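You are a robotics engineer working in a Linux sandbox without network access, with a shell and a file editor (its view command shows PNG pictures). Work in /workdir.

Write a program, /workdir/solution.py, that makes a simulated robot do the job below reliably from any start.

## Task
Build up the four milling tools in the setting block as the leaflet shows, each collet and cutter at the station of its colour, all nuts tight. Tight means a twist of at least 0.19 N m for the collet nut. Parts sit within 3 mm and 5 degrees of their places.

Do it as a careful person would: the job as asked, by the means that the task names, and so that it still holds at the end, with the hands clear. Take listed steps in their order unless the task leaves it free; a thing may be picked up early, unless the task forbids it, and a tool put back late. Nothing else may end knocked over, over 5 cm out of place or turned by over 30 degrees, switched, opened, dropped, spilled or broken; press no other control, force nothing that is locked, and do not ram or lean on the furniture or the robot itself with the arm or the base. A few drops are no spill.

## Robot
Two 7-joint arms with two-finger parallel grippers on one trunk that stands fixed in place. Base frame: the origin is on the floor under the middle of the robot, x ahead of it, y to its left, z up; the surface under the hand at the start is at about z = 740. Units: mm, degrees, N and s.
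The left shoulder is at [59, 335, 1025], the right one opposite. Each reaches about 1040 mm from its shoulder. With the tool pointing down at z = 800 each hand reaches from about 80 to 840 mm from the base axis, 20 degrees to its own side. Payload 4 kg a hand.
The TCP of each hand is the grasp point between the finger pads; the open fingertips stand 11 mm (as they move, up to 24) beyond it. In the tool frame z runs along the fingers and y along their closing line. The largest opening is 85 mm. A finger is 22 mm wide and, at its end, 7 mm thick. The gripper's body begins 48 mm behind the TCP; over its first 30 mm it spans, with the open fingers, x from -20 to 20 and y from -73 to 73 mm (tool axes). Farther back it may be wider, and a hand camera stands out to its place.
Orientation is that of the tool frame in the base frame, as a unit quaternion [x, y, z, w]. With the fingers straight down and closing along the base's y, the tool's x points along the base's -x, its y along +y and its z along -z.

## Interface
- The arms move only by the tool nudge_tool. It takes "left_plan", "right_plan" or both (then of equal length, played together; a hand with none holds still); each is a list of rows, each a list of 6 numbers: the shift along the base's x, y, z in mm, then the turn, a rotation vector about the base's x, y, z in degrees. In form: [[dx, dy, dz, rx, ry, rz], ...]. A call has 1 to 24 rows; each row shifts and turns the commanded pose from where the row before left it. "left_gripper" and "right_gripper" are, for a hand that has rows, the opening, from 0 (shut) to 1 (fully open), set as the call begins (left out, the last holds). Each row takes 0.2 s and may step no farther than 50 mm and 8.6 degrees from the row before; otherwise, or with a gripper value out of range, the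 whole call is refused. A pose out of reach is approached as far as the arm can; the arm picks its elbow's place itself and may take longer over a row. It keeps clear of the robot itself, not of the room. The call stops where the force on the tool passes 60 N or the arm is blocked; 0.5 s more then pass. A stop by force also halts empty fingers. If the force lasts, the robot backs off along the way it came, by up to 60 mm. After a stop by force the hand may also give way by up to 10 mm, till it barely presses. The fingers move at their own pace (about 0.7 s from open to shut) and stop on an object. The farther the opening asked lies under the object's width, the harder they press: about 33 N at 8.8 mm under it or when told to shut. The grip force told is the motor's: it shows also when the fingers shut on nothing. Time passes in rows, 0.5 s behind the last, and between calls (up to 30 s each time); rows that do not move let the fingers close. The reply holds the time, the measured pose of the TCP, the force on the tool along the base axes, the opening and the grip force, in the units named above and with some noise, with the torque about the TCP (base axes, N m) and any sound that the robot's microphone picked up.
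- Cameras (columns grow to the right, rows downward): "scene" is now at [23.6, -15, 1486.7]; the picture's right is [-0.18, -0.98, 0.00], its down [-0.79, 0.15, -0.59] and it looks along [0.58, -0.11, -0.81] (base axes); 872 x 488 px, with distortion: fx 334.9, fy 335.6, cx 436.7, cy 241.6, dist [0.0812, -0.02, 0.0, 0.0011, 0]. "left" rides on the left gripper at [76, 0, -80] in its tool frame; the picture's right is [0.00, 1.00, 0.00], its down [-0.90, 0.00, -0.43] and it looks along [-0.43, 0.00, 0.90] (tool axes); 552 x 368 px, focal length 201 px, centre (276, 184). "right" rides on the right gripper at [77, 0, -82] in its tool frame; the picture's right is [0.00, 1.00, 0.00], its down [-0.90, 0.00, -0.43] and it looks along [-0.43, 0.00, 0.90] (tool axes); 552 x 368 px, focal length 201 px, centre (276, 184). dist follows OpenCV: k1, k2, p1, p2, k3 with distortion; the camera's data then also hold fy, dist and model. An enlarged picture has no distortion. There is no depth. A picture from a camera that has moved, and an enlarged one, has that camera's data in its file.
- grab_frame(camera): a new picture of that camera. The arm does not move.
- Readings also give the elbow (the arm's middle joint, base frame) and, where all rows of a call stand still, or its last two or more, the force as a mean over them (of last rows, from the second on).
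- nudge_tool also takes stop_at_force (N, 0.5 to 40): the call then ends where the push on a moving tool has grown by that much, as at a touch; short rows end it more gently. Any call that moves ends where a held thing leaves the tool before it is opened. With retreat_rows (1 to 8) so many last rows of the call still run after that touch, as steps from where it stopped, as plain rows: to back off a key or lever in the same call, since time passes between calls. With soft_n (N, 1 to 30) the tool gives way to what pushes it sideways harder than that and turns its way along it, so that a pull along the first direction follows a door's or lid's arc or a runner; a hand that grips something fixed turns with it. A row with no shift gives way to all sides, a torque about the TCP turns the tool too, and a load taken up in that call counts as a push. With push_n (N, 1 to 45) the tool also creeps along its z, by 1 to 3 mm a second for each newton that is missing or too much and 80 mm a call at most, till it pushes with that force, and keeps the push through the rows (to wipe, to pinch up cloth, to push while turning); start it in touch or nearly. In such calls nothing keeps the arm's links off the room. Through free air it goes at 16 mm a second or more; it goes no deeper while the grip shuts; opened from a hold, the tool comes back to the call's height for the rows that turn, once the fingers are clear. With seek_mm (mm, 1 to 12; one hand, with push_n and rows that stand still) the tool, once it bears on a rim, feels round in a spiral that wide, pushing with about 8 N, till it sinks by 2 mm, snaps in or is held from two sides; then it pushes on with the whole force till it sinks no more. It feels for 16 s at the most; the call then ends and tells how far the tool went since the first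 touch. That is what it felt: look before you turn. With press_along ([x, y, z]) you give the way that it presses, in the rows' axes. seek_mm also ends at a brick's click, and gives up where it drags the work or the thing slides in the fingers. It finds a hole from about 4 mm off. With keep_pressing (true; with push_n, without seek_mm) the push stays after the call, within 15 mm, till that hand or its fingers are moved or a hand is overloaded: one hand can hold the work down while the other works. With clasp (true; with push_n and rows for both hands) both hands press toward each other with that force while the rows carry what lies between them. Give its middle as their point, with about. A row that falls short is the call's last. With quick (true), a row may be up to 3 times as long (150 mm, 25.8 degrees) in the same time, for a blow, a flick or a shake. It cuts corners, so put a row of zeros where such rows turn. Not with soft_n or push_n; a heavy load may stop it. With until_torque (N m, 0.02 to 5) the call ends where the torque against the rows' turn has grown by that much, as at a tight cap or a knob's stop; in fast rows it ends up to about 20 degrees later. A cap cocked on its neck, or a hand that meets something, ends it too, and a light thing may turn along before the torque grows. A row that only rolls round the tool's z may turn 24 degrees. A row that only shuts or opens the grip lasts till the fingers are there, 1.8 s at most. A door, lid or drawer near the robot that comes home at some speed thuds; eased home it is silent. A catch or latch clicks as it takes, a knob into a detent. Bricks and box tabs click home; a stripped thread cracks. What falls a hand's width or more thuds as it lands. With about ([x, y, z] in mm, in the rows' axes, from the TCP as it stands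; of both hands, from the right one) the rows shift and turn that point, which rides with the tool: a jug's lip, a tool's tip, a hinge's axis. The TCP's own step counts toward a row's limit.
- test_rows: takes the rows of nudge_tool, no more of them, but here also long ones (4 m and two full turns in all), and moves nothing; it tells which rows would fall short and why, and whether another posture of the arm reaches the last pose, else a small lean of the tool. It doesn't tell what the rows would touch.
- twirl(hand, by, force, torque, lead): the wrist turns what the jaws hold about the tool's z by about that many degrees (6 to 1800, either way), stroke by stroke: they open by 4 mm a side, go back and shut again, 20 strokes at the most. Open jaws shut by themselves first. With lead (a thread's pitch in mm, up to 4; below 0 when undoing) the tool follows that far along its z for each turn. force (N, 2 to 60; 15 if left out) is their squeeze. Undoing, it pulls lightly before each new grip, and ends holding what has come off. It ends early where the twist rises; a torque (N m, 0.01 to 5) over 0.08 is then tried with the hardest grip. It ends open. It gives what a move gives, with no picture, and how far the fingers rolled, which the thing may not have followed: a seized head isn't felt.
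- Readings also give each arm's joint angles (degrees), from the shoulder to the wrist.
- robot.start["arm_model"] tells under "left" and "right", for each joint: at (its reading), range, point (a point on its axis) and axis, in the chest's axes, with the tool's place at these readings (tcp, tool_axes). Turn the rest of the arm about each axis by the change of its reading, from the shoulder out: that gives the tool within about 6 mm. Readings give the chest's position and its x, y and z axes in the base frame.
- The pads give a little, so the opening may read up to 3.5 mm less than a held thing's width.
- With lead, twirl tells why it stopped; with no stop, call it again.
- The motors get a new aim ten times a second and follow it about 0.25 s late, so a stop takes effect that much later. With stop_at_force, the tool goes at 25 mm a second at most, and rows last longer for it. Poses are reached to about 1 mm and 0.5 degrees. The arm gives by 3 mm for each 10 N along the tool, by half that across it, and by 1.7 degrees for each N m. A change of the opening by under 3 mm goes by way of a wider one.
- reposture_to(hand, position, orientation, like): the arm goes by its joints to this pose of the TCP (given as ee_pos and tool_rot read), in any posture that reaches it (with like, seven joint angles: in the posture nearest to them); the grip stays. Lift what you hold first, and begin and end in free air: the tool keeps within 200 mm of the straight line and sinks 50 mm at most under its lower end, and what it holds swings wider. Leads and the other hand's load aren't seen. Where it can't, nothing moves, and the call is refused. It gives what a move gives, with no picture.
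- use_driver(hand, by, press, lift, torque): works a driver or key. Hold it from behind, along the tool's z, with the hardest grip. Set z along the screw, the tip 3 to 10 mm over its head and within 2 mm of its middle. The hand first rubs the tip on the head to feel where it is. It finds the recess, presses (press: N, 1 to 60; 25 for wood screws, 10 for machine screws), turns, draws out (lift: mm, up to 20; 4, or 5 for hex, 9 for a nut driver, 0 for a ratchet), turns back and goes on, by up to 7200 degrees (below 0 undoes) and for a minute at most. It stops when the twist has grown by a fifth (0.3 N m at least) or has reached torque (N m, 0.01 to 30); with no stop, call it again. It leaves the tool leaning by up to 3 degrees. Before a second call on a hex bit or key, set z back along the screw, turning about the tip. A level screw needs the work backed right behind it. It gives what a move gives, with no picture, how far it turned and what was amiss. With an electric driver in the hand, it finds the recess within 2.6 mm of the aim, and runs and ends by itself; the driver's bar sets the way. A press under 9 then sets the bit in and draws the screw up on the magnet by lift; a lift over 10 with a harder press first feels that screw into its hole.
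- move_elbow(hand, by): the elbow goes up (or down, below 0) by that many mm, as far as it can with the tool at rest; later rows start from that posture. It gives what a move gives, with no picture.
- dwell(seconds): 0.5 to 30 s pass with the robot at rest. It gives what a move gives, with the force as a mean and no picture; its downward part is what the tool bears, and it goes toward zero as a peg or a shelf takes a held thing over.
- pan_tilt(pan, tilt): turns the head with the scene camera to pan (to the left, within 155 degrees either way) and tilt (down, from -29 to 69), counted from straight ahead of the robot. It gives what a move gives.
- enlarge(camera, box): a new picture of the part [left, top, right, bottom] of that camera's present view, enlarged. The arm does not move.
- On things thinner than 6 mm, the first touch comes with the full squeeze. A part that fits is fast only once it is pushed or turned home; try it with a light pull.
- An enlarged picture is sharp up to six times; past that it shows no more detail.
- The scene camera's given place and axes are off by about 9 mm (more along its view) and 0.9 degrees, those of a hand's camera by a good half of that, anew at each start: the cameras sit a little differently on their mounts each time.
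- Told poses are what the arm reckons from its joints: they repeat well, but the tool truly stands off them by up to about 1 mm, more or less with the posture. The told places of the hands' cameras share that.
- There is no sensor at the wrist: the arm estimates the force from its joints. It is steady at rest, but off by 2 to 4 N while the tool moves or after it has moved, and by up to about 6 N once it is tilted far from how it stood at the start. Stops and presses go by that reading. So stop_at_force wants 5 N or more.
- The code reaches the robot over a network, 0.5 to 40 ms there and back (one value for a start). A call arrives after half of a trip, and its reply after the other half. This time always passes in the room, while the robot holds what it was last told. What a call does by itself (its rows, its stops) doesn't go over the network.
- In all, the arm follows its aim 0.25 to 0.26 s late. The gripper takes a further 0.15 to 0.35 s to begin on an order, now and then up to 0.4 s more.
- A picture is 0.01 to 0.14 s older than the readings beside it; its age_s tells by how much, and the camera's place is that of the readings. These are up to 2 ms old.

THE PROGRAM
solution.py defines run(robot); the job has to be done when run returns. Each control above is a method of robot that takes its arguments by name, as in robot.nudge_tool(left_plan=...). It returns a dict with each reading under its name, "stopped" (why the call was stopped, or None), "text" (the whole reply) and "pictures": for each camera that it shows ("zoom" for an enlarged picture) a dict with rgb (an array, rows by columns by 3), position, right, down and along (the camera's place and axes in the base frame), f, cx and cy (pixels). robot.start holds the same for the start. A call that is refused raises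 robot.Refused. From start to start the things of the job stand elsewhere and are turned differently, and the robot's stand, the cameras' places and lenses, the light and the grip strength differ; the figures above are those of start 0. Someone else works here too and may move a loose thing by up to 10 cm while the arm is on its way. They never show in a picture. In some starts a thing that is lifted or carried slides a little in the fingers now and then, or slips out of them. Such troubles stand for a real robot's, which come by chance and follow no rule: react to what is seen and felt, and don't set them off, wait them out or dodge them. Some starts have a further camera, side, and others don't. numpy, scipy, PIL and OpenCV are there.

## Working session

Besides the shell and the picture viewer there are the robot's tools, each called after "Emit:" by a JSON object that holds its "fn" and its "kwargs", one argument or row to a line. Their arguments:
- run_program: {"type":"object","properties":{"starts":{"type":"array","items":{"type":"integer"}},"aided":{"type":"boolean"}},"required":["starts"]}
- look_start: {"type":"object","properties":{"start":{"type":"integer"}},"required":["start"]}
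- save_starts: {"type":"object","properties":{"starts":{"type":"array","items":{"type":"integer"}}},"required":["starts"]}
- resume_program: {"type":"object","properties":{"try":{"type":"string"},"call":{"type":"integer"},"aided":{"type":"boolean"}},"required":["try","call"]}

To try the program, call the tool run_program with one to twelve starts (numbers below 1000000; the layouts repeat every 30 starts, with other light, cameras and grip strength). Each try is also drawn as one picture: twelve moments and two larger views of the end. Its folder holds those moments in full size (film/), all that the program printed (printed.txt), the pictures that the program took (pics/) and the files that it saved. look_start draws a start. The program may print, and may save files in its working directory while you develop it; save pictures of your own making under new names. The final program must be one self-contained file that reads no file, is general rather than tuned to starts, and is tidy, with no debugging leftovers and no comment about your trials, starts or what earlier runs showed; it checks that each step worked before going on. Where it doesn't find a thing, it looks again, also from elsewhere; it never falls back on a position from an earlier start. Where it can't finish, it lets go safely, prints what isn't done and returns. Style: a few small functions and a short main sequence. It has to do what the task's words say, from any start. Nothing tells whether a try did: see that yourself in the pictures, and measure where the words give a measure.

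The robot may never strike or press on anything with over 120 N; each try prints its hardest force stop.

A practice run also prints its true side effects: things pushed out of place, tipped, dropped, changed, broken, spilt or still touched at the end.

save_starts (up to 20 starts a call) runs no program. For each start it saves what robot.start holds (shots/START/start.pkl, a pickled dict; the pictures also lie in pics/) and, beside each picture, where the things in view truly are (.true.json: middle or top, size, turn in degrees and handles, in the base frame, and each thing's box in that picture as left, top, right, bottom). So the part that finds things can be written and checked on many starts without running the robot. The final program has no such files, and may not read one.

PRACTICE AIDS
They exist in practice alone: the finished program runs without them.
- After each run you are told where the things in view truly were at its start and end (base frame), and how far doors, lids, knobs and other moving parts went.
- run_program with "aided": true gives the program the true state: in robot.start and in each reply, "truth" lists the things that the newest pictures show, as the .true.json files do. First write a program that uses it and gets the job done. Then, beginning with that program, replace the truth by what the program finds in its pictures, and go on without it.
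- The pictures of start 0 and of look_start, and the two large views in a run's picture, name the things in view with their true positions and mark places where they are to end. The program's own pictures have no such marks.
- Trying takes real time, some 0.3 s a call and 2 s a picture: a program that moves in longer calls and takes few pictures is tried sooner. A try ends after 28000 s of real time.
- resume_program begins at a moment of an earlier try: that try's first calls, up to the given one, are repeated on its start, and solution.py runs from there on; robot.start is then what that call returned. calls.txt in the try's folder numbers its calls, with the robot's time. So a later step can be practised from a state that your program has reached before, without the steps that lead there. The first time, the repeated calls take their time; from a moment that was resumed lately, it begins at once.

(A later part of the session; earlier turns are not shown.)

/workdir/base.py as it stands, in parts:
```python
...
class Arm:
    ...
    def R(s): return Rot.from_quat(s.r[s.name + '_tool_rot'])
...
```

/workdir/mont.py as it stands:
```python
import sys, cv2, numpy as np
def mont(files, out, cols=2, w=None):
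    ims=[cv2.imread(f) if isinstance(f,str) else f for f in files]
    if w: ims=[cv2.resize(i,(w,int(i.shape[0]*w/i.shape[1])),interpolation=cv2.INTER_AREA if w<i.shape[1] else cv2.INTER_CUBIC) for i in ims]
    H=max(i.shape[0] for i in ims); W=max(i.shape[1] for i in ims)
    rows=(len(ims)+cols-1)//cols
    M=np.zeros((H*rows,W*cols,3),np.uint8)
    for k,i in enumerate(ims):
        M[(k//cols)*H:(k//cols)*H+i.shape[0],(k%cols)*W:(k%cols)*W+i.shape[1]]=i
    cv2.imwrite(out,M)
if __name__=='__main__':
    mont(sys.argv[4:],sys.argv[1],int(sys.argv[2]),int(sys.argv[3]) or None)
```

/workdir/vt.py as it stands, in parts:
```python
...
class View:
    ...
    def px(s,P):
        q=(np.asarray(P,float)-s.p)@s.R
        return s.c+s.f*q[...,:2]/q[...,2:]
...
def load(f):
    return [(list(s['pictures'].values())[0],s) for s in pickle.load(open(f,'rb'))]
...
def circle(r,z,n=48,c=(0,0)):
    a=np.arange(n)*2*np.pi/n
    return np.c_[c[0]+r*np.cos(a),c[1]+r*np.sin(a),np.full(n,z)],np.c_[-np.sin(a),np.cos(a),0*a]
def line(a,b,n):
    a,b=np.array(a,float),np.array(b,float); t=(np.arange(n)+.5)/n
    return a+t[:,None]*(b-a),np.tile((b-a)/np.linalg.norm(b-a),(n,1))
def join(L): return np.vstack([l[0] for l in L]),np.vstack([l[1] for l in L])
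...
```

Emit:
{"fn": "run_program", "kwargs": {
  "starts": [1,2,3,7,12,18],
  "aided": true
}}

```text
start 1: the program ran to its end; ended at 37 s after 46 calls; force stops 0; side effects: none; picture: runs/006_start1/film.png
truly, at the start (base frame, mm): tool holder middle [832.0, 151.0, 780.0], turned -15.0 degrees; red collet middle [627.0, -604.0, 758.0], turned 107.0 degrees; twist drill middle [681.0, -411.0, 786.0], turned -95.0 degrees; tool holder middle [708.0, -234.0, 780.0], turned -44.0 degrees; blue collet middle [598.0, -493.0, 758.0], turned 150.0 degrees; end mill middle [673.0, -511.0, 786.0], turned -95.0 degrees; tool holder middle [477.0, -99.0, 780.0], turned -11.0 degrees; green collet middle [591.0, -551.0, 758.0], turned 23.0 degrees; ball mill middle [685.0, -361.0, 786.0], turned -95.0 degrees; tool holder middle [636.0, 247.0, 780.0], turned 95.0 degrees; yellow collet middle [376.0, -482.0, 758.0], turned 51.0 degrees; reamer middle [677.0, -461.0, 786.0], turned -95.0 degrees; collet nut middle [429.0, 270.0, 753.0], turned 82.0 degrees; collet nut middle [367.0, 89.0, 753.0], turned -27.0 degrees; collet nut middle [465.0, 89.0, 753.0], turned -94.0 degrees; collet nut middle [390.0, -5.0, 753.0], turned 23.0 degrees
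truly, at the end (base frame, mm): tool holder middle [832.0, 151.0, 780.0], turned -15.0 degrees; red collet middle [627.0, -604.0, 758.0], turned 107.0 degrees; twist drill middle [681.0, -411.0, 786.0], turned -95.0 degrees; tool holder middle [708.0, -234.0, 780.0], turned -44.0 degrees; blue collet middle [598.0, -493.0, 758.0], turned 150.0 degrees; end mill middle [673.0, -511.0, 786.0], turned -95.0 degrees; tool holder middle [477.0, -99.0, 780.0], turned -11.0 degrees; green collet middle [591.0, -551.0, 758.0], turned 23.0 degrees; ball mill middle [685.0, -361.0, 786.0], turned -95.0 degrees; tool holder middle [636.0, 247.0, 780.0], turned 95.0 degrees; yellow collet middle [376.0, -482.0, 758.0], turned 51.0 degrees; reamer middle [677.0, -461.0, 786.0], turned -95.0 degrees; collet nut middle [429.0, 270.0, 753.0], turned 82.0 degrees; collet nut middle [367.0, 89.0, 753.0], turned -27.0 degrees; collet nut middle [465.0, 89.0, 753.0], turned -94.0 degrees; collet nut middle [390.0, -5.0, 753.0], turned 23.0 degrees
se from here)', 'right hand would fall short': 'row 2 (row 2: joint 4 at its end (1 is at the shoulder); short by 102.0 mm and 0.0 degrees; no clear posture reaches the last pose from here)', 'truth': [{'name': 'tool holder', 'centre': [832.0, 151.0, 780.0], 'size': [52.0, 44.0, 81.0], 'yaw': -15.0, 'tilt': 0, 'foot_top_z': [740.0, 821.0]}, {'name': 'red collet', 'centre': [627.0, -604.0, 758.0], 'size': [24.0, 24.0, 37.0], 'yaw': 107.0, 'tilt': 0, 'foot_top_z': [740.0, 777.0]}, {'name': 'twist drill', 'centre': [681.0, -411.0, 786.0], 'size': [8.0, 8.0, 84.0], 'yaw': -95.0, 'tilt': 0, 'foot_top_z': [744.0, 828.0]}, {'name': 'tool holder', 'centre': [708.0, -234.0, 780.0], 'size': [52.0, 44.0, 81.0], 'yaw': -44.0, 'tilt': 0, 'foot_top_z': [740.0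, 821.0]}, {'name': 'blue collet', 'centre': [598.0, -493.0, 758.0], 'size': [24.0, 24.0, 37.0], 'yaw': 150.0, 'tilt': 0, 'foot_top_z': [740.0, 777.0]}, {'name': 'end mill', 'centre': [673.0, -511.0, 786.0], 'size': [10.0, 10.0, 84.0], 'yaw': -95.0, 'tilt': 0, 'foot_top_z': [744.0, 828.0]}, {'name': 'tool holder', 'centre': [477.0, -99.0, 780.0], 'size': [52.0, 44.0, 81.0], 'yaw': -11.0, 'tilt': 0, 'foot_top_z': [740.0, 821.0]}, {'name': 'green collet', 'centre': [591.0, -551.0, 758.0], 'size': [24.0, 24.0, 37.0], 'yaw': 23.0, 'tilt': 0, 'foot_top_z': [740.0, 777.0]}, {'name': 'ball mill', 'centre': [685.0, -361.0, 786.0], 'size': [12.0, 12.0, 84.0], 'yaw': -95.0, 'tilt': 0, 'foot_top_z': [744.0, 828.0]}, {'name': 'tool holder', 'centre': [636.0, 247.0, 780.0], 'size': [52.0, 44.0, 81.0], 'yaw': 95.0, 'tilt': 0, 'foot_top_z': [740.0, 821.0]}, {'name': 'yellow collet', 'centre': [376.0, -482.0, 758.0], 'size': [24.0, 24.0, 37.0], 'yaw': 51.0, 'tilt': 0, 'foot_top_z': [740.0, 777.0]}, {'name': 'reamer', 'centre': [677.0, -461.0, 786.0], 'size': [14.0, 14.0, 84.0], 'yaw': -95.0, 'tilt': 0, 'foot_top_z': [744.0, 828.0]}, {'name': 'collet nut', 'centre': [429.0, 270.0, 753.0], 'size': [40.0, 40.0, 26.0], 'yaw': 82.0, 'tilt': 0, 'foot_top_z': [740.0, 766.0]}, {'name': 'collet nut', 'centre': [367.0, 89.0, 753.0], 'size': [40.0, 40.0, 26.0], 'yaw': -27.0, 'tilt': 0, 'foot_top_z': [740.0, 766.0]}, {'name': 'collet nut', 'centre': [465.0, 89.0, 753.0], 'size': [40.0, 40.0, 26.0], 'yaw': -94.0, 'tilt': 0, 'foot_top_z': [740.0, 766.0]}, {'name': 'collet nut', 'centre': [390.0, -5.0, 753.0], 'size': [40.0, 40.0, 26.0], 'yaw': 23.0, 'tilt': 0, 'foot_top_z': [740.0, 766.0]}], 'pictures': {}}
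58.156609296798706 1798041694.1500642

start 2: the program ran to its end; ended at 34 s after 46 calls; force stops 0; side effects: none; picture: runs/006_start2/film.png
truly, at the start (base frame, mm): tool holder middle [772.0, -285.0, 780.0], turned -146.0 degrees; red collet middle [418.0, -543.0, 758.0], turned 21.0 degrees; twist drill middle [727.0, -509.0, 786.0], turned -126.0 degrees; tool holder middle [904.0, 145.0, 780.0], turned 129.0 degrees; blue collet middle [422.0, -383.0, 758.0], turned -109.0 degrees; end mill middle [668.0, -590.0, 786.0], turned -126.0 degrees; tool holder middle [864.0, 53.0, 780.0], turned 112.0 degrees; green collet middle [575.0, -701.0, 751.0], turned 17.0 degrees; ball mill middle [756.0, -468.0, 786.0], turned -126.0 degrees; tool holder middle [752.0, -120.0, 780.0], turned -167.0 degrees; yellow collet middle [512.0, -508.0, 758.0], turned 140.0 degrees; reamer middle [698.0, -549.0, 786.0], turned -126.0 degrees; collet nut middle [597.0, 229.0, 753.0], turned -34.0 degrees; collet nut middle [384.0, -20.0, 753.0], turned 23.0 degrees; collet nut middle [440.0, -120.0, 753.0], turned 177.0 degrees; collet nut middle [521.0, -194.0, 753.0], turned -144.0 degrees
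truly, at the end (base frame, mm): tool holder middle [772.0, -285.0, 780.0], turned -146.0 degrees; red collet middle [418.0, -543.0, 758.0], turned 21.0 degrees; twist drill middle [727.0, -509.0, 786.0], turned -126.0 degrees; tool holder middle [904.0, 145.0, 780.0], turned 129.0 degrees; blue collet middle [422.0, -383.0, 758.0], turned -109.0 degrees; end mill middle [668.0, -590.0, 786.0], turned -126.0 degrees; tool holder middle [864.0, 53.0, 780.0], turned 112.0 degrees; green collet middle [575.0, -701.0, 751.0], turned 17.0 degrees; ball mill middle [756.0, -468.0, 786.0], turned -126.0 degrees; tool holder middle [752.0, -120.0, 780.0], turned -167.0 degrees; yellow collet middle [512.0, -508.0, 758.0], turned 140.0 degrees; reamer middle [698.0, -549.0, 786.0], turned -126.0 degrees; collet nut middle [597.0, 229.0, 753.0], turned -34.0 degrees; collet nut middle [384.0, -20.0, 753.0], turned 23.0 degrees; collet nut middle [440.0, -120.0, 753.0], turned 177.0 degrees; collet nut middle [521.0, -194.0, 753.0], turned -144.0 degrees
, 'right hand would fall short': 'row 2 (row 2: joint 4 at its end (1 is at the shoulder); short by 102.0 mm and 0.0 degrees; no clear posture reaches the last pose from here)', 'truth': [{'name': 'tool holder', 'centre': [772.0, -285.0, 780.0], 'size': [52.0, 44.0, 81.0], 'yaw': -146.0, 'tilt': 0, 'foot_top_z': [740.0, 821.0]}, {'name': 'red collet', 'centre': [418.0, -543.0, 758.0], 'size': [24.0, 24.0, 37.0], 'yaw': 21.0, 'tilt': 0, 'foot_top_z': [740.0, 777.0]}, {'name': 'twist drill', 'centre': [727.0, -509.0, 786.0], 'size': [8.0, 8.0, 84.0], 'yaw': -126.0, 'tilt': 0, 'foot_top_z': [744.0, 828.0]}, {'name': 'tool holder', 'centre': [904.0, 145.0, 780.0], 'size': [52.0, 44.0, 81.0], 'yaw': 129.0, 'tilt': 0, 'foot_top_z': [740.0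, 821.0]}, {'name': 'blue collet', 'centre': [422.0, -383.0, 758.0], 'size': [24.0, 24.0, 37.0], 'yaw': -109.0, 'tilt': 0, 'foot_top_z': [740.0, 777.0]}, {'name': 'end mill', 'centre': [668.0, -590.0, 786.0], 'size': [10.0, 10.0, 84.0], 'yaw': -126.0, 'tilt': 0, 'foot_top_z': [744.0, 828.0]}, {'name': 'tool holder', 'centre': [864.0, 53.0, 780.0], 'size': [52.0, 44.0, 81.0], 'yaw': 112.0, 'tilt': 0, 'foot_top_z': [740.0, 821.0]}, {'name': 'green collet', 'centre': [575.0, -701.0, 751.0], 'size': [24.0, 24.0, 37.0], 'yaw': 17.0, 'tilt': 84, 'foot_top_z': [734.0, 768.0]}, {'name': 'ball mill', 'centre': [756.0, -468.0, 786.0], 'size': [12.0, 12.0, 84.0], 'yaw': -126.0, 'tilt': 0, 'foot_top_z': [744.0, 828.0]}, {'name': 'tool holder', 'centre': [752.0, -120.0, 780.0], 'size': [52.0, 44.0, 81.0], 'yaw': -167.0, 'tilt': 0, 'foot_top_z': [740.0, 821.0]}, {'name': 'yellow collet', 'centre': [512.0, -508.0, 758.0], 'size': [24.0, 24.0, 37.0], 'yaw': 140.0, 'tilt': 0, 'foot_top_z': [740.0, 777.0]}, {'name': 'reamer', 'centre': [698.0, -549.0, 786.0], 'size': [14.0, 14.0, 84.0], 'yaw': -126.0, 'tilt': 0, 'foot_top_z': [744.0, 828.0]}, {'name': 'collet nut', 'centre': [597.0, 229.0, 753.0], 'size': [40.0, 40.0, 26.0], 'yaw': -34.0, 'tilt': 0, 'foot_top_z': [740.0, 766.0]}, {'name': 'collet nut', 'centre': [384.0, -20.0, 753.0], 'size': [40.0, 40.0, 26.0], 'yaw': 23.0, 'tilt': 0, 'foot_top_z': [740.0, 766.0]}, {'name': 'collet nut', 'centre': [440.0, -120.0, 753.0], 'size': [40.0, 40.0, 26.0], 'yaw': 177.0, 'tilt': 0, 'foot_top_z': [740.0, 766.0]}, {'name': 'collet nut', 'centre': [521.0, -194.0, 753.0], 'size': [40.0, 40.0, 26.0], 'yaw': -144.0, 'tilt': 0, 'foot_top_z': [740.0, 766.0]}], 'pictures': {}}
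53.90978217124939 1798041642.360499

start 3: the program ran to its end; ended at 36 s after 46 calls; force stops 0; side effects: none; picture: runs/006_start3/film.png
truly, at the start (base frame, mm): tool holder middle [654.0, -57.0, 780.0], turned 6.0 degrees; red collet middle [509.0, -579.0, 758.0], turned -157.0 degrees; twist drill middle [794.0, -563.0, 786.0], turned -58.0 degrees; tool holder middle [558.0, -299.0, 780.0], turned 114.0 degrees; blue collet middle [549.0, -457.0, 758.0], turned -132.0 degrees; end mill middle [847.0, -647.0, 786.0], turned -58.0 degrees; tool holder middle [761.0, -326.0, 780.0], turned -152.0 degrees; green collet middle [558.0, -620.0, 758.0], turned -10.0 degrees; ball mill middle [767.0, -520.0, 786.0], turned -58.0 degrees; tool holder middle [638.0, 217.0, 780.0], turned 170.0 degrees; yellow collet middle [444.0, -405.0, 758.0], turned -83.0 degrees; reamer middle [820.0, -605.0, 786.0], turned -58.0 degrees; collet nut middle [456.0, 161.0, 753.0], turned 113.0 degrees; collet nut middle [543.0, -9.0, 753.0], turned -103.0 degrees; collet nut middle [570.0, 115.0, 753.0], turned -146.0 degrees; collet nut middle [557.0, -221.0, 753.0], turned 39.0 degrees
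truly, at the end (base frame, mm): tool holder middle [654.0, -57.0, 780.0], turned 6.0 degrees; red collet middle [509.0, -579.0, 758.0], turned -157.0 degrees; twist drill middle [794.0, -563.0, 786.0], turned -58.0 degrees; tool holder middle [558.0, -299.0, 780.0], turned 114.0 degrees; blue collet middle [549.0, -457.0, 758.0], turned -132.0 degrees; end mill middle [847.0, -647.0, 786.0], turned -58.0 degrees; tool holder middle [761.0, -326.0, 780.0], turned -152.0 degrees; green collet middle [558.0, -620.0, 758.0], turned -10.0 degrees; ball mill middle [767.0, -520.0, 786.0], turned -58.0 degrees; tool holder middle [638.0, 217.0, 780.0], turned 170.0 degrees; yellow collet middle [444.0, -405.0, 758.0], turned -83.0 degrees; reamer middle [820.0, -605.0, 786.0], turned -58.0 degrees; collet nut middle [456.0, 161.0, 753.0], turned 113.0 degrees; collet nut middle [543.0, -9.0, 753.0], turned -103.0 degrees; collet nut middle [570.0, 115.0, 753.0], turned -146.0 degrees; collet nut middle [557.0, -221.0, 753.0], turned 39.0 degrees
re)', 'right hand would fall short': 'row 2 (row 2: joint 4 at its end (1 is at the shoulder); short by 101.0 mm and 0.0 degrees; no clear posture reaches the last pose from here)', 'truth': [{'name': 'tool holder', 'centre': [654.0, -57.0, 780.0], 'size': [52.0, 44.0, 81.0], 'yaw': 6.0, 'tilt': 0, 'foot_top_z': [740.0, 821.0]}, {'name': 'red collet', 'centre': [509.0, -579.0, 758.0], 'size': [24.0, 24.0, 37.0], 'yaw': -157.0, 'tilt': 0, 'foot_top_z': [740.0, 777.0]}, {'name': 'twist drill', 'centre': [794.0, -563.0, 786.0], 'size': [8.0, 8.0, 84.0], 'yaw': -58.0, 'tilt': 0, 'foot_top_z': [744.0, 828.0]}, {'name': 'tool holder', 'centre': [558.0, -299.0, 780.0], 'size': [52.0, 44.0, 81.0], 'yaw': 114.0, 'tilt': 0, 'foot_top_z': [740.0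, 821.0]}, {'name': 'blue collet', 'centre': [549.0, -457.0, 758.0], 'size': [24.0, 24.0, 37.0], 'yaw': -132.0, 'tilt': 0, 'foot_top_z': [740.0, 777.0]}, {'name': 'end mill', 'centre': [847.0, -647.0, 786.0], 'size': [10.0, 10.0, 84.0], 'yaw': -58.0, 'tilt': 0, 'foot_top_z': [744.0, 828.0]}, {'name': 'tool holder', 'centre': [761.0, -326.0, 780.0], 'size': [52.0, 44.0, 81.0], 'yaw': -152.0, 'tilt': 0, 'foot_top_z': [740.0, 821.0]}, {'name': 'green collet', 'centre': [558.0, -620.0, 758.0], 'size': [24.0, 24.0, 37.0], 'yaw': -10.0, 'tilt': 0, 'foot_top_z': [740.0, 777.0]}, {'name': 'ball mill', 'centre': [767.0, -520.0, 786.0], 'size': [12.0, 12.0, 84.0], 'yaw': -58.0, 'tilt': 0, 'foot_top_z': [744.0, 828.0]}, {'name': 'tool holder', 'centre': [638.0, 217.0, 780.0], 'size': [52.0, 44.0, 81.0], 'yaw': 170.0, 'tilt': 0, 'foot_top_z': [740.0, 821.0]}, {'name': 'yellow collet', 'centre': [444.0, -405.0, 758.0], 'size': [24.0, 24.0, 37.0], 'yaw': -83.0, 'tilt': 0, 'foot_top_z': [740.0, 777.0]}, {'name': 'reamer', 'centre': [820.0, -605.0, 786.0], 'size': [14.0, 14.0, 84.0], 'yaw': -58.0, 'tilt': 0, 'foot_top_z': [744.0, 828.0]}, {'name': 'collet nut', 'centre': [456.0, 161.0, 753.0], 'size': [40.0, 40.0, 26.0], 'yaw': 113.0, 'tilt': 0, 'foot_top_z': [740.0, 766.0]}, {'name': 'collet nut', 'centre': [543.0, -9.0, 753.0], 'size': [40.0, 40.0, 26.0], 'yaw': -103.0, 'tilt': 0, 'foot_top_z': [740.0, 766.0]}, {'name': 'collet nut', 'centre': [570.0, 115.0, 753.0], 'size': [40.0, 40.0, 26.0], 'yaw': -146.0, 'tilt': 0, 'foot_top_z': [740.0, 766.0]}, {'name': 'collet nut', 'centre': [557.0, -221.0, 753.0], 'size': [40.0, 40.0, 26.0], 'yaw': 39.0, 'tilt': 0, 'foot_top_z': [740.0, 766.0]}], 'pictures': {}}
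60.54361343383789 1798041648.2050662

start 7: the program ran to its end; ended at 36 s after 46 calls; force stops 0; side effects: none; picture: runs/006_start7/film.png
truly, at the start (base frame, mm): tool holder middle [635.0, 189.0, 780.0], turned -159.0 degrees; red collet middle [639.0, -567.0, 758.0], turned 150.0 degrees; twist drill middle [739.0, -426.0, 786.0], turned -74.0 degrees; tool holder middle [723.0, -221.0, 780.0], turned -2.0 degrees; blue collet middle [482.0, -506.0, 758.0], turned 108.0 degrees; end mill middle [767.0, -522.0, 786.0], turned -74.0 degrees; tool holder middle [751.0, -91.0, 780.0], turned -90.0 degrees; green collet middle [780.0, -695.0, 758.0], turned -160.0 degrees; ball mill middle [725.0, -378.0, 786.0], turned -74.0 degrees; tool holder middle [503.0, -199.0, 780.0], turned 29.0 degrees; yellow collet middle [580.0, -535.0, 762.0], turned -90.0 degrees; reamer middle [753.0, -474.0, 786.0], turned -74.0 degrees; collet nut middle [540.0, 182.0, 753.0], turned -160.0 degrees; collet nut middle [419.0, 151.0, 753.0], turned -103.0 degrees; collet nut middle [552.0, -22.0, 753.0], turned 106.0 degrees; collet nut middle [373.0, -83.0, 753.0], turned -118.0 degrees
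truly, at the end (base frame, mm): tool holder middle [635.0, 189.0, 780.0], turned -159.0 degrees; red collet middle [639.0, -567.0, 758.0], turned 150.0 degrees; twist drill middle [739.0, -426.0, 786.0], turned -74.0 degrees; tool holder middle [723.0, -221.0, 780.0], turned -2.0 degrees; blue collet middle [482.0, -506.0, 758.0], turned 108.0 degrees; end mill middle [767.0, -522.0, 786.0], turned -74.0 degrees; tool holder middle [751.0, -91.0, 780.0], turned -90.0 degrees; green collet middle [780.0, -695.0, 758.0], turned -160.0 degrees; ball mill middle [725.0, -378.0, 786.0], turned -74.0 degrees; tool holder middle [503.0, -199.0, 780.0], turned 29.0 degrees; yellow collet middle [580.0, -535.0, 762.0], turned -90.0 degrees; reamer middle [753.0, -474.0, 786.0], turned -74.0 degrees; collet nut middle [540.0, 182.0, 753.0], turned -160.0 degrees; collet nut middle [419.0, 151.0, 753.0], turned -103.0 degrees; collet nut middle [552.0, -22.0, 753.0], turned 106.0 degrees; collet nut middle [373.0, -83.0, 753.0], turned -118.0 degrees
)', 'right hand would fall short': 'row 2 (row 2: joint 4 at its end (1 is at the shoulder); short by 102.0 mm and 0.0 degrees; no clear posture reaches the last pose from here)', 'truth': [{'name': 'tool holder', 'centre': [635.0, 189.0, 780.0], 'size': [52.0, 44.0, 81.0], 'yaw': -159.0, 'tilt': 0, 'foot_top_z': [740.0, 821.0]}, {'name': 'red collet', 'centre': [639.0, -567.0, 758.0], 'size': [24.0, 24.0, 37.0], 'yaw': 150.0, 'tilt': 0, 'foot_top_z': [740.0, 777.0]}, {'name': 'twist drill', 'centre': [739.0, -426.0, 786.0], 'size': [8.0, 8.0, 84.0], 'yaw': -74.0, 'tilt': 0, 'foot_top_z': [744.0, 828.0]}, {'name': 'tool holder', 'centre': [723.0, -221.0, 780.0], 'size': [52.0, 44.0, 81.0], 'yaw': -2.0, 'tilt': 0, 'foot_top_z': [740.0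, 821.0]}, {'name': 'blue collet', 'centre': [482.0, -506.0, 758.0], 'size': [24.0, 24.0, 37.0], 'yaw': 108.0, 'tilt': 0, 'foot_top_z': [740.0, 777.0]}, {'name': 'end mill', 'centre': [767.0, -522.0, 786.0], 'size': [10.0, 10.0, 84.0], 'yaw': -74.0, 'tilt': 0, 'foot_top_z': [744.0, 828.0]}, {'name': 'tool holder', 'centre': [751.0, -91.0, 780.0], 'size': [52.0, 44.0, 81.0], 'yaw': -90.0, 'tilt': 0, 'foot_top_z': [740.0, 821.0]}, {'name': 'green collet', 'centre': [780.0, -695.0, 758.0], 'size': [24.0, 24.0, 37.0], 'yaw': -160.0, 'tilt': 0, 'foot_top_z': [740.0, 777.0]}, {'name': 'ball mill', 'centre': [725.0, -378.0, 786.0], 'size': [12.0, 12.0, 84.0], 'yaw': -74.0, 'tilt': 0, 'foot_top_z': [744.0, 828.0]}, {'name': 'tool holder', 'centre': [503.0, -199.0, 780.0], 'size': [52.0, 44.0, 81.0], 'yaw': 29.0, 'tilt': 0, 'foot_top_z': [740.0, 821.0]}, {'name': 'yellow collet', 'centre': [580.0, -535.0, 762.0], 'size': [24.0, 24.0, 37.0], 'yaw': -90.0, 'tilt': 0, 'foot_top_z': [744.0, 781.0]}, {'name': 'reamer', 'centre': [753.0, -474.0, 786.0], 'size': [14.0, 14.0, 84.0], 'yaw': -74.0, 'tilt': 0, 'foot_top_z': [744.0, 828.0]}, {'name': 'collet nut', 'centre': [540.0, 182.0, 753.0], 'size': [40.0, 40.0, 26.0], 'yaw': -160.0, 'tilt': 0, 'foot_top_z': [740.0, 766.0]}, {'name': 'collet nut', 'centre': [419.0, 151.0, 753.0], 'size': [40.0, 40.0, 26.0], 'yaw': -103.0, 'tilt': 0, 'foot_top_z': [740.0, 766.0]}, {'name': 'collet nut', 'centre': [552.0, -22.0, 753.0], 'size': [40.0, 40.0, 26.0], 'yaw': 106.0, 'tilt': 0, 'foot_top_z': [740.0, 766.0]}, {'name': 'collet nut', 'centre': [373.0, -83.0, 753.0], 'size': [40.0, 40.0, 26.0], 'yaw': -118.0, 'tilt': 0, 'foot_top_z': [740.0, 766.0]}], 'pictures': {}}
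57.742210388183594 1798041638.1159756

start 12: the program ran to its end; ended at 37 s after 46 calls; force stops 0; side effects: none; picture: runs/006_start12/film.png
truly, at the start (base frame, mm): tool holder middle [619.0, 278.0, 780.0], turned -64.0 degrees; red collet middle [603.0, -454.0, 758.0], turned 40.0 degrees; twist drill middle [718.0, -501.0, 786.0], turned -104.0 degrees; tool holder middle [735.0, 176.0, 780.0], turned -47.0 degrees; blue collet middle [478.0, -349.0, 758.0], turned 43.0 degrees; end mill middle [694.0, -598.0, 786.0], turned -104.0 degrees; tool holder middle [706.0, -125.0, 780.0], turned 111.0 degrees; green collet middle [429.0, -604.0, 758.0], turned 54.0 degrees; ball mill middle [729.0, -452.0, 786.0], turned -104.0 degrees; tool holder middle [652.0, -34.0, 780.0], turned -176.0 degrees; yellow collet middle [443.0, -469.0, 758.0], turned 87.0 degrees; reamer middle [706.0, -550.0, 786.0], turned -104.0 degrees; collet nut middle [452.0, 324.0, 753.0], turned 168.0 degrees; collet nut middle [357.0, 195.0, 753.0], turned 87.0 degrees; collet nut middle [487.0, 103.0, 753.0], turned -117.0 degrees; collet nut middle [488.0, -115.0, 753.0], turned -48.0 degrees
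truly, at the end (base frame, mm): tool holder middle [619.0, 278.0, 780.0], turned -64.0 degrees; red collet middle [603.0, -454.0, 758.0], turned 40.0 degrees; twist drill middle [718.0, -501.0, 786.0], turned -104.0 degrees; tool holder middle [735.0, 176.0, 780.0], turned -47.0 degrees; blue collet middle [478.0, -349.0, 758.0], turned 43.0 degrees; end mill middle [694.0, -598.0, 786.0], turned -104.0 degrees; tool holder middle [706.0, -125.0, 780.0], turned 111.0 degrees; green collet middle [429.0, -604.0, 758.0], turned 54.0 degrees; ball mill middle [729.0, -452.0, 786.0], turned -104.0 degrees; tool holder middle [652.0, -34.0, 780.0], turned -176.0 degrees; yellow collet middle [443.0, -469.0, 758.0], turned 87.0 degrees; reamer middle [706.0, -550.0, 786.0], turned -104.0 degrees; collet nut middle [452.0, 324.0, 753.0], turned 168.0 degrees; collet nut middle [357.0, 195.0, 753.0], turned 87.0 degrees; collet nut middle [487.0, 103.0, 753.0], turned -117.0 degrees; collet nut middle [488.0, -115.0, 753.0], turned -48.0 degrees
ere)', 'right hand would fall short': 'row 2 (row 2: joint 4 at its end (1 is at the shoulder); short by 101.0 mm and 0.0 degrees; no clear posture reaches the last pose from here)', 'truth': [{'name': 'tool holder', 'centre': [619.0, 278.0, 780.0], 'size': [52.0, 44.0, 81.0], 'yaw': -64.0, 'tilt': 0, 'foot_top_z': [740.0, 821.0]}, {'name': 'red collet', 'centre': [603.0, -454.0, 758.0], 'size': [24.0, 24.0, 37.0], 'yaw': 40.0, 'tilt': 0, 'foot_top_z': [740.0, 777.0]}, {'name': 'twist drill', 'centre': [718.0, -501.0, 786.0], 'size': [8.0, 8.0, 84.0], 'yaw': -104.0, 'tilt': 0, 'foot_top_z': [744.0, 828.0]}, {'name': 'tool holder', 'centre': [735.0, 176.0, 780.0], 'size': [52.0, 44.0, 81.0], 'yaw': -47.0, 'tilt': 0, 'foot_top_z': [740.0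, 821.0]}, {'name': 'blue collet', 'centre': [478.0, -349.0, 758.0], 'size': [24.0, 24.0, 37.0], 'yaw': 43.0, 'tilt': 0, 'foot_top_z': [740.0, 777.0]}, {'name': 'end mill', 'centre': [694.0, -598.0, 786.0], 'size': [10.0, 10.0, 84.0], 'yaw': -104.0, 'tilt': 0, 'foot_top_z': [744.0, 828.0]}, {'name': 'tool holder', 'centre': [706.0, -125.0, 780.0], 'size': [52.0, 44.0, 81.0], 'yaw': 111.0, 'tilt': 0, 'foot_top_z': [740.0, 821.0]}, {'name': 'green collet', 'centre': [429.0, -604.0, 758.0], 'size': [24.0, 24.0, 37.0], 'yaw': 54.0, 'tilt': 0, 'foot_top_z': [740.0, 777.0]}, {'name': 'ball mill', 'centre': [729.0, -452.0, 786.0], 'size': [12.0, 12.0, 84.0], 'yaw': -104.0, 'tilt': 0, 'foot_top_z': [744.0, 828.0]}, {'name': 'tool holder', 'centre': [652.0, -34.0, 780.0], 'size': [52.0, 44.0, 81.0], 'yaw': -176.0, 'tilt': 0, 'foot_top_z': [740.0, 821.0]}, {'name': 'yellow collet', 'centre': [443.0, -469.0, 758.0], 'size': [24.0, 24.0, 37.0], 'yaw': 87.0, 'tilt': 0, 'foot_top_z': [740.0, 777.0]}, {'name': 'reamer', 'centre': [706.0, -550.0, 786.0], 'size': [14.0, 14.0, 84.0], 'yaw': -104.0, 'tilt': 0, 'foot_top_z': [744.0, 828.0]}, {'name': 'collet nut', 'centre': [452.0, 324.0, 753.0], 'size': [40.0, 40.0, 26.0], 'yaw': 168.0, 'tilt': 0, 'foot_top_z': [740.0, 766.0]}, {'name': 'collet nut', 'centre': [357.0, 195.0, 753.0], 'size': [40.0, 40.0, 26.0], 'yaw': 87.0, 'tilt': 0, 'foot_top_z': [740.0, 766.0]}, {'name': 'collet nut', 'centre': [487.0, 103.0, 753.0], 'size': [40.0, 40.0, 26.0], 'yaw': -117.0, 'tilt': 0, 'foot_top_z': [740.0, 766.0]}, {'name': 'collet nut', 'centre': [488.0, -115.0, 753.0], 'size': [40.0, 40.0, 26.0], 'yaw': -48.0, 'tilt': 0, 'foot_top_z': [740.0, 766.0]}], 'pictures': {}}
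58.17338037490845 1798041690.6231613

start 18: the program ran to its end; ended at 36 s after 46 calls; force stops 0; side effects: none; picture: runs/006_start18/film.png
truly, at the start (base frame, mm): tool holder middle [411.0, 97.0, 780.0], turned 150.0 degrees; red collet middle [399.0, -516.0, 758.0], turned -30.0 degrees; twist drill middle [716.0, -616.0, 786.0], turned -80.0 degrees; tool holder middle [756.0, 129.0, 780.0], turned 121.0 degrees; blue collet middle [506.0, -411.0, 758.0], turned 93.0 degrees; end mill middle [732.0, -714.0, 786.0], turned -80.0 degrees; tool holder middle [544.0, -297.0, 780.0], turned 163.0 degrees; green collet middle [480.0, -639.0, 758.0], turned -4.0 degrees; ball mill middle [707.0, -566.0, 786.0], turned -80.0 degrees; tool holder middle [742.0, -252.0, 780.0], turned 164.0 degrees; yellow collet middle [484.0, -568.0, 758.0], turned -11.0 degrees; reamer middle [724.0, -665.0, 786.0], turned -80.0 degrees; collet nut middle [424.0, 13.0, 753.0], turned 125.0 degrees; collet nut middle [429.0, -68.0, 753.0], turned -161.0 degrees; collet nut middle [510.0, -32.0, 753.0], turned -87.0 degrees; collet nut middle [510.0, -183.0, 753.0], turned 165.0 degrees
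truly, at the end (base frame, mm): tool holder middle [411.0, 97.0, 780.0], turned 150.0 degrees; red collet middle [399.0, -516.0, 758.0], turned -30.0 degrees; twist drill middle [716.0, -616.0, 786.0], turned -80.0 degrees; tool holder middle [756.0, 129.0, 780.0], turned 121.0 degrees; blue collet middle [506.0, -411.0, 758.0], turned 93.0 degrees; end mill middle [732.0, -714.0, 786.0], turned -80.0 degrees; tool holder middle [544.0, -297.0, 780.0], turned 163.0 degrees; green collet middle [480.0, -639.0, 758.0], turned -4.0 degrees; ball mill middle [707.0, -566.0, 786.0], turned -80.0 degrees; tool holder middle [742.0, -252.0, 780.0], turned 164.0 degrees; yellow collet middle [484.0, -568.0, 758.0], turned -11.0 degrees; reamer middle [724.0, -665.0, 786.0], turned -80.0 degrees; collet nut middle [424.0, 13.0, 753.0], turned 125.0 degrees; collet nut middle [429.0, -68.0, 753.0], turned -161.0 degrees; collet nut middle [510.0, -32.0, 753.0], turned -87.0 degrees; collet nut middle [510.0, -183.0, 753.0], turned 165.0 degrees
m here)', 'right hand would fall short': 'row 2 (row 2: joint 4 at its end (1 is at the shoulder); short by 102.0 mm and 0.0 degrees; no clear posture reaches the last pose from here)', 'truth': [{'name': 'tool holder', 'centre': [411.0, 97.0, 780.0], 'size': [52.0, 44.0, 81.0], 'yaw': 150.0, 'tilt': 0, 'foot_top_z': [740.0, 821.0]}, {'name': 'red collet', 'centre': [399.0, -516.0, 758.0], 'size': [24.0, 24.0, 37.0], 'yaw': -30.0, 'tilt': 0, 'foot_top_z': [740.0, 777.0]}, {'name': 'twist drill', 'centre': [716.0, -616.0, 786.0], 'size': [8.0, 8.0, 84.0], 'yaw': -80.0, 'tilt': 0, 'foot_top_z': [744.0, 828.0]}, {'name': 'tool holder', 'centre': [756.0, 129.0, 780.0], 'size': [52.0, 44.0, 81.0], 'yaw': 121.0, 'tilt': 0, 'foot_top_z': [740.0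, 821.0]}, {'name': 'blue collet', 'centre': [506.0, -411.0, 758.0], 'size': [24.0, 24.0, 37.0], 'yaw': 93.0, 'tilt': 0, 'foot_top_z': [740.0, 777.0]}, {'name': 'end mill', 'centre': [732.0, -714.0, 786.0], 'size': [10.0, 10.0, 84.0], 'yaw': -80.0, 'tilt': 0, 'foot_top_z': [744.0, 828.0]}, {'name': 'tool holder', 'centre': [544.0, -297.0, 780.0], 'size': [52.0, 44.0, 81.0], 'yaw': 163.0, 'tilt': 0, 'foot_top_z': [740.0, 821.0]}, {'name': 'green collet', 'centre': [480.0, -639.0, 758.0], 'size': [24.0, 24.0, 37.0], 'yaw': -4.0, 'tilt': 0, 'foot_top_z': [740.0, 777.0]}, {'name': 'ball mill', 'centre': [707.0, -566.0, 786.0], 'size': [12.0, 12.0, 84.0], 'yaw': -80.0, 'tilt': 0, 'foot_top_z': [744.0, 828.0]}, {'name': 'tool holder', 'centre': [742.0, -252.0, 780.0], 'size': [52.0, 44.0, 81.0], 'yaw': 164.0, 'tilt': 0, 'foot_top_z': [740.0, 821.0]}, {'name': 'yellow collet', 'centre': [484.0, -568.0, 758.0], 'size': [24.0, 24.0, 37.0], 'yaw': -11.0, 'tilt': 0, 'foot_top_z': [740.0, 777.0]}, {'name': 'reamer', 'centre': [724.0, -665.0, 786.0], 'size': [14.0, 14.0, 84.0], 'yaw': -80.0, 'tilt': 0, 'foot_top_z': [744.0, 828.0]}, {'name': 'collet nut', 'centre': [424.0, 13.0, 753.0], 'size': [40.0, 40.0, 26.0], 'yaw': 125.0, 'tilt': 0, 'foot_top_z': [740.0, 766.0]}, {'name': 'collet nut', 'centre': [429.0, -68.0, 753.0], 'size': [40.0, 40.0, 26.0], 'yaw': -161.0, 'tilt': 0, 'foot_top_z': [740.0, 766.0]}, {'name': 'collet nut', 'centre': [510.0, -32.0, 753.0], 'size': [40.0, 40.0, 26.0], 'yaw': -87.0, 'tilt': 0, 'foot_top_z': [740.0, 766.0]}, {'name': 'collet nut', 'centre': [510.0, -183.0, 753.0], 'size': [40.0, 40.0, 26.0], 'yaw': 165.0, 'tilt': 0, 'foot_top_z': [740.0, 766.0]}], 'pictures': {}}
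58.12574744224548 1798041647.4931915
```

```bash
cd /workdir; ls runs; for d in $(ls -d runs/* | tail -6); do tail -1 $d/printed.txt; done; cut -c1-1500 $(ls -d runs/* | tail -4 | head -1)/printed.txt
```

```text
002_start0
003_start0
004_start0
005_start0
006_start1
006_start12
006_start18
006_start2
006_start3
006_start7
58.156609296798706 1798041694.1500642
58.17338037490845 1798041690.6231613
58.12574744224548 1798041647.4931915
53.90978217124939 1798041642.360499
60.54361343383789 1798041648.2050662
57.742210388183594 1798041638.1159756
repost t 7.8 [ 449.6  329.8 1039.7] [ 1.798e+02  2.470e+01 -1.000e-01] F [1.2, -0.1, -2.3] T [-0.11, -0.22, 0.06] w 85.1 0.1 J [-30.5, -3.6, -27.9, 116.3, -4.1, 42.3, 5.0] stop None []
[31.9, 319.9, 1445.0]
 t 9.7 [ 449.6  329.9 1039.8] [-179.9   25.1    0.2] F [1.1, 0.1, 0.1] T [-0.02, -0.01, -0.04] w 30.0 0.1 J [-30.5, -3.8, -27.8, 116.5, -4.3, 41.9, 4.9] stop None ["left joints allow a turn about the tool's z of: [170.0, -180.0]"]
 t 11.4 [ 449.6  329.9 1039.8] [-179.9   25.1    0.2] F [0.6, 0.3, -0.8] T [-0.02, -0.08, -0.04] w 84.8 0.1 J [-30.5, -3.8, -27.8, 116.5, -4.3, 41.9, 4.9] stop None ["left joints allow a turn about the tool's z of: [170.0, -180.0]"]
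 t 13.5 [ 450.3  200.4 1040.4] [-179.8   25.1    0.2] F [1.1, -0.3, -1.7] T [-0.21, 0.06, 0.0] w 84.8 0.0 J [-17.7, 1.8, -44.4, 112.0, 17.0, 45.2, -36.3] stop None ["left joints allow a turn about the tool's z of: [260.0, -140.0]"]
 t 15.2 [ 680.3  150.  1038.7] [-179.8   24.7    0.2] F [-0.3, 0.6, -1.1] T [-0.18, -0.25, -0.01] w 85.1 0.0 J [0.0, 35.7, -37.5, 70.4, 37.0, 61.0, -40.9] stop None ["left joints allow a turn about the tool's z of: [230.0, -190.0]"]
 t 19.2 [ 351.   479.9 1040.8] [-179.8   25.     0.3] F [1.1, -0.2, -0.6] T [-0.04, 0.02, 0.11] w 84.8 0.0 J [-60.7, -9.7, -14.1, 121.4, -25.6, 53.1, 59.2] stop None ["left joints allow a turn about the tool's z of: [120.0, -290.0]"]
repost t 26.2 [ 450.2 -330.2 1040.1] [179.8  25.    0.2] F [0.1, -0.1, -1.3] T [0.0, -0.19, -0.16] w 85.1 0.1 J [-31.9, -3.8, -29.4, 116.4, -3.8, 41.9, 4.2] stop None []
[30.8, -318.9, 1443.9]
 t 27.7 [ 450.1 -330.1 1040.2] [-179.8   25.     0.2] F [0.0, 0.4, -1.7] T [-0.05, -0.24, -0.11] w 30.0 0.1 J [-31.8, -3.8, -29.2, 116.5, -4.0, 41.9, 4.8] stop None ["right joints allow a turn about the tool's z of: [180.0, -170.0]"]
 t 29.8 [ 450.1 -330.1 1040.2] [-179.8   25.     0.2] F [-0.2, 0.2, -1.6] T [-0.03, -0.24, -0.08] w 85.1 0.0 J [-31.8, -3.8, -29.2, 116.5, -4.0, 41.9, 4.8] stop None ["right joints allow a turn about the tool's z of: [180.0, -170.0]"]
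 t 31.7 [ 450.2 -429.2 1039.7] [-1.798e+02  2.500e+01  1.000e-01] F [-0.2, -1.0, -1.4] T [0.15, -0.32, 0.01] w 85.1 0.0 J [-37.9, -1.0, -16.5, 114.5, -13.2, 43.8, 29.3] stop None ["right joints allow a turn about the tool's z of: [200.0, -140.0]"]
 t 33.4 [ 680.3 -429.8 1039.5] [-179.8   24.7    0.2] F [-0.4, 0.5, -0.8] T [-0.14, -0.18, 0.12] w 85.1 0.0 J [-20.4, 28.7, -14.6, 75.9, 4.1, 51.6, 7.3] stop None ["right joints allow a turn about the tool's z of: [220.0, -200.0]"]
 t 35.6 [ 600.3 -150.5 1040.7] [-179.9   25.     0.2] F [-0.3, -0.5, -2.4] T [-0.08, -0.37, 0.01] w 85.1 0.1 J [16.8, 21.2, -9.9, 87.0, 18.6, 50.6, -34.5] stop None ["right joints allow a turn about the tool's z of: [200.0, -240.0]"]
{'stopped': None, 'text': 'right hand would fall short: row 2 (row 2: joint 4 at its end (1 is at the shoulder); short by 102.0 mm and 0.0 degrees; no clear posture reaches the last pose from here)', 'right hand would fall short': 'row 2 (row 2: joint 4 at its end (1 is at the shoulder); short by 102.0 mm and 0.0 degrees; no clear posture reaches the last pose from here)', 'truth': [{'name': 'tool holder', 'centre': [411.0, 97.0, 780.0], 'size': [52.0, 44.0, 81.0], 'yaw': 150.0, 'tilt': 0, 'foot_top_z': [740.0, 821.0]}, {'name': 'red collet', 'centre': [399.0, -516.0, 758.0], 'size': [24.0, 24.0, 37.0], 'yaw': -30.0, 'tilt': 0, 'foot_top_z': [740.0, 777.0]}, {'name': 'twist drill', 'centre': [716.0, -616.0, 786.0], 'size': [8.0, 8.0, 84.0], 'yaw': -80.0, 'tilt': 0, 'foot_top_z': [744.0, 828.0]}, {'name': 'tool holder', 'centre': [756.0, 129.0, 780.0], 'size': [52.0, 44.0, 81.0], 'yaw': 121.0, 'tilt': 0, 'foot_top_z': [740.0, 821.0]}, {'name': 'blue collet', 'centre': [506.0, -411.0, 758.0], 'size': [24.0, 24.0, 37.0], 'yaw': 93.0, 'tilt': 0, 'foot_top_z': [740.0, 777.0]},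 {'name': 'end mill', 'centre': [732.0, -714.0, 786.0], 'size': [10.0, 10.0, 84.0], 'yaw': -80.0, 'tilt': 0, 'foot_top_z': [744.0, 828.0]}, {'name': 'tool holder', 'centre': [544.0, -297.0, 780.0], 'size': [52.0, 44.0, 81.0], 'yaw': 163.0, 'tilt': 0, 'foot_top_z': [740.0, 821.0]}, {'name': 'green collet', 'centre': [480.0, -639.0, 758.0], 'size': [24.0, 24.0, 37.0], 'yaw': -4.0, 'tilt': 0, 'foot_top_z': [740.
58.12574744224548 1798041647.4931915
```

```bash
cd /workdir
cat > t.py <<'EOF'
from vt import *
ims=[]
for s in (2,18):
    S=load(f'runs/006_start{s}/shots.pkl')
    ims+=[np.clip(255*(S[i][0]['rgb'][...,::-1]/255.)**.6,0,255).astype(np.uint8) for i in ((0,1,3) if s==2 else (2,))]
S=load('runs/006_start2/shots.pkl'); print([ (i,s['hand'][0],s['tag']) for i,(p,s) in enumerate(S) if s['tag']=='all'])
ims+=[S[i][0]['rgb'][...,::-1] for i in (9,23)]
mont(ims,'v/a.png',3)
EOF
python3 t.py
```

```text
[(4, 'l', 'all'), (9, 'l', 'all'), (18, 'r', 'all'), (23, 'r', 'all'), (28, 'r', 'all')]
```

View /workdir/v/a.png

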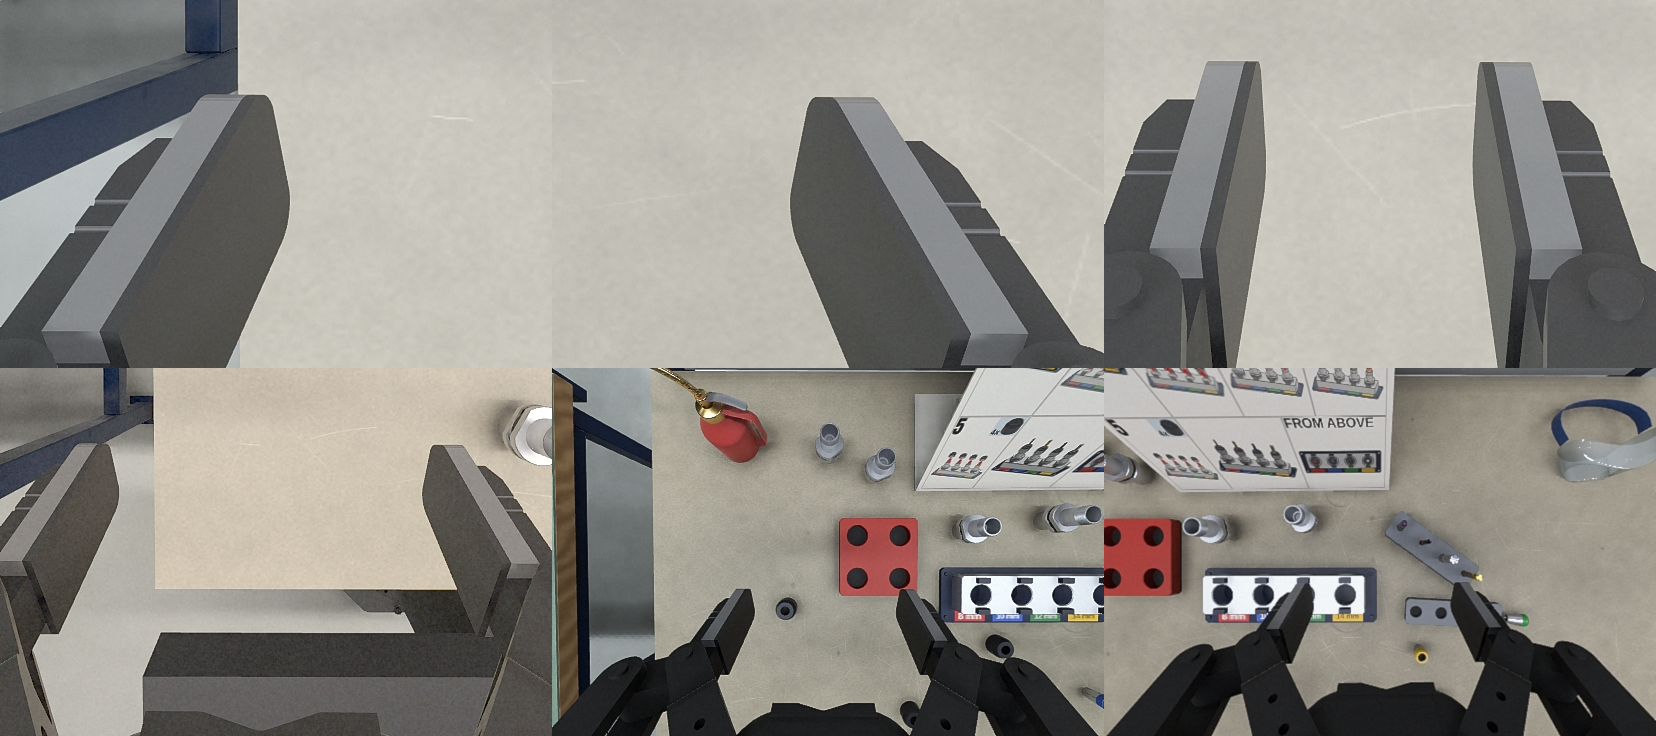

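```bash
cd /workdir; cat > t.py <<'EOF'
from vt import *
C=[]
for s in (1,2,3,7,12,18):
    S=load(f'runs/006_start{s}/shots.pkl')
    for hand in('left','right'):
        L=[]
        for p,r in S:
            if r['hand']==hand and r['tag'][0]=='f':
                a=r['arm']; R=Rot.from_quat(a[hand+'_tool_rot']); t=np.array(a[hand+'_ee_pos'])
                q=dict(p); q['position']=R.inv().apply(p['position']-t)
                for k in('right','down','along'): q[k]=R.inv().apply(p[k])
                v=View(q); v.w=a[hand+'_grip_width']; L.append(v)
        print(s,hand,L[0].p0,L[3].p0,L[0].R0[:,2],[v.w for v in L])
        C.append(L)
pickle.dump(C,open('fing.pkl','wb'))
def model(g,w):
    a,b,L,d0,t85=g; tip=23.4 if w<50 else t85
    M=[]
    for s in(1,-1):
        y=lambda d:s*(w/2+d)
        M+=[line([11,y(a),tip-4],[11,y(a),tip-L+1],12),line([11,y(b),tip-4],[11,y(b),tip-L+1],12),line([-11,y(d0),tip-4],[-11,y(d0),tip-25],10),
            line([11,y(a+.5),tip-L],[11,y(b-.5),tip-L],5),line([10,y(1),tip],[10,y(b-.5),tip],6),line([8,y(d0),tip],[-8,y(d0),tip],8)]
    return join(M)
g=[1.5,6.5,36,0,11]
ims=[]
for c in (C[2],C[5]):
    for v in (c[0],c[1],c[3]):
        im=np.clip(255*(v.rgb[...,::-1]/255.)**.6,0,255).astype(np.uint8)
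        for u in v.px(model(g,v.w)[0]): cv2.circle(im,tuple(u.astype(int)),1,(0,255,0),-1)
        ims.append(im)
mont(ims,'v/a.png',3,440)
EOF
python3 t.py
```

```text
1 left [ 76.41  -0.33 -81.47] [ 76.22  -0.14 -81.65] [-0.43  0.    0.9 ] [85.0, 85.0, 85.0, 30.0]
1 right [ 76.71   0.11 -81.53] [ 76.76   0.01 -81.4 ] [-0.43  0.    0.9 ] [85.0, 85.0, 85.0, 30.0]
2 left [ 77.03   0.29 -81.49] [ 77.03   0.19 -81.49] [-0.43 -0.    0.9 ] [85.2, 85.2, 85.2, 29.6]
2 right [ 77.08   0.43 -81.48] [ 77.08   0.43 -81.48] [-0.43 -0.    0.9 ] [85.2, 85.2, 85.2, 29.9]
3 left [ 76.94  -0.39 -81.53] [ 77.17  -0.39 -81.44] [-0.43  0.    0.9 ] [85.0, 85.0, 85.0, 30.1]
3 right [ 76.89   0.11 -81.79] [ 76.89  -0.01 -81.79] [-0.43 -0.    0.9 ] [85.0, 85.0, 85.0, 29.7]
7 left [ 76.54   0.22 -81.52] [ 76.63   0.22 -81.47] [-0.43  0.    0.9 ] [85.2, 85.2, 85.2, 30.5]
7 right [ 76.7   -0.18 -81.98] [ 76.62   0.04 -81.92] [-0.43  0.    0.9 ] [85.2, 85.2, 85.2, 30.0]
12 left [ 76.82  -0.03 -81.16] [ 76.73   0.07 -81.21] [-0.43 -0.    0.9 ] [85.1, 85.1, 85.1, 30.4]
12 right [ 76.94   0.09 -81.88] [ 76.94  -0.09 -81.88] [-0.43 -0.    0.9 ] [85.1, 85.1, 85.1, 30.1]
18 left [ 77.14  -0.53 -81.52] [ 77.2   -0.32 -81.25] [-0.43 -0.    0.9 ] [85.1, 85.1, 85.1, 30.0]
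18 right [ 76.98   0.06 -81.75] [ 76.94  -0.09 -81.66] [-0.43 -0.    0.9 ] [85.1, 85.1, 85.1, 30.0]
```

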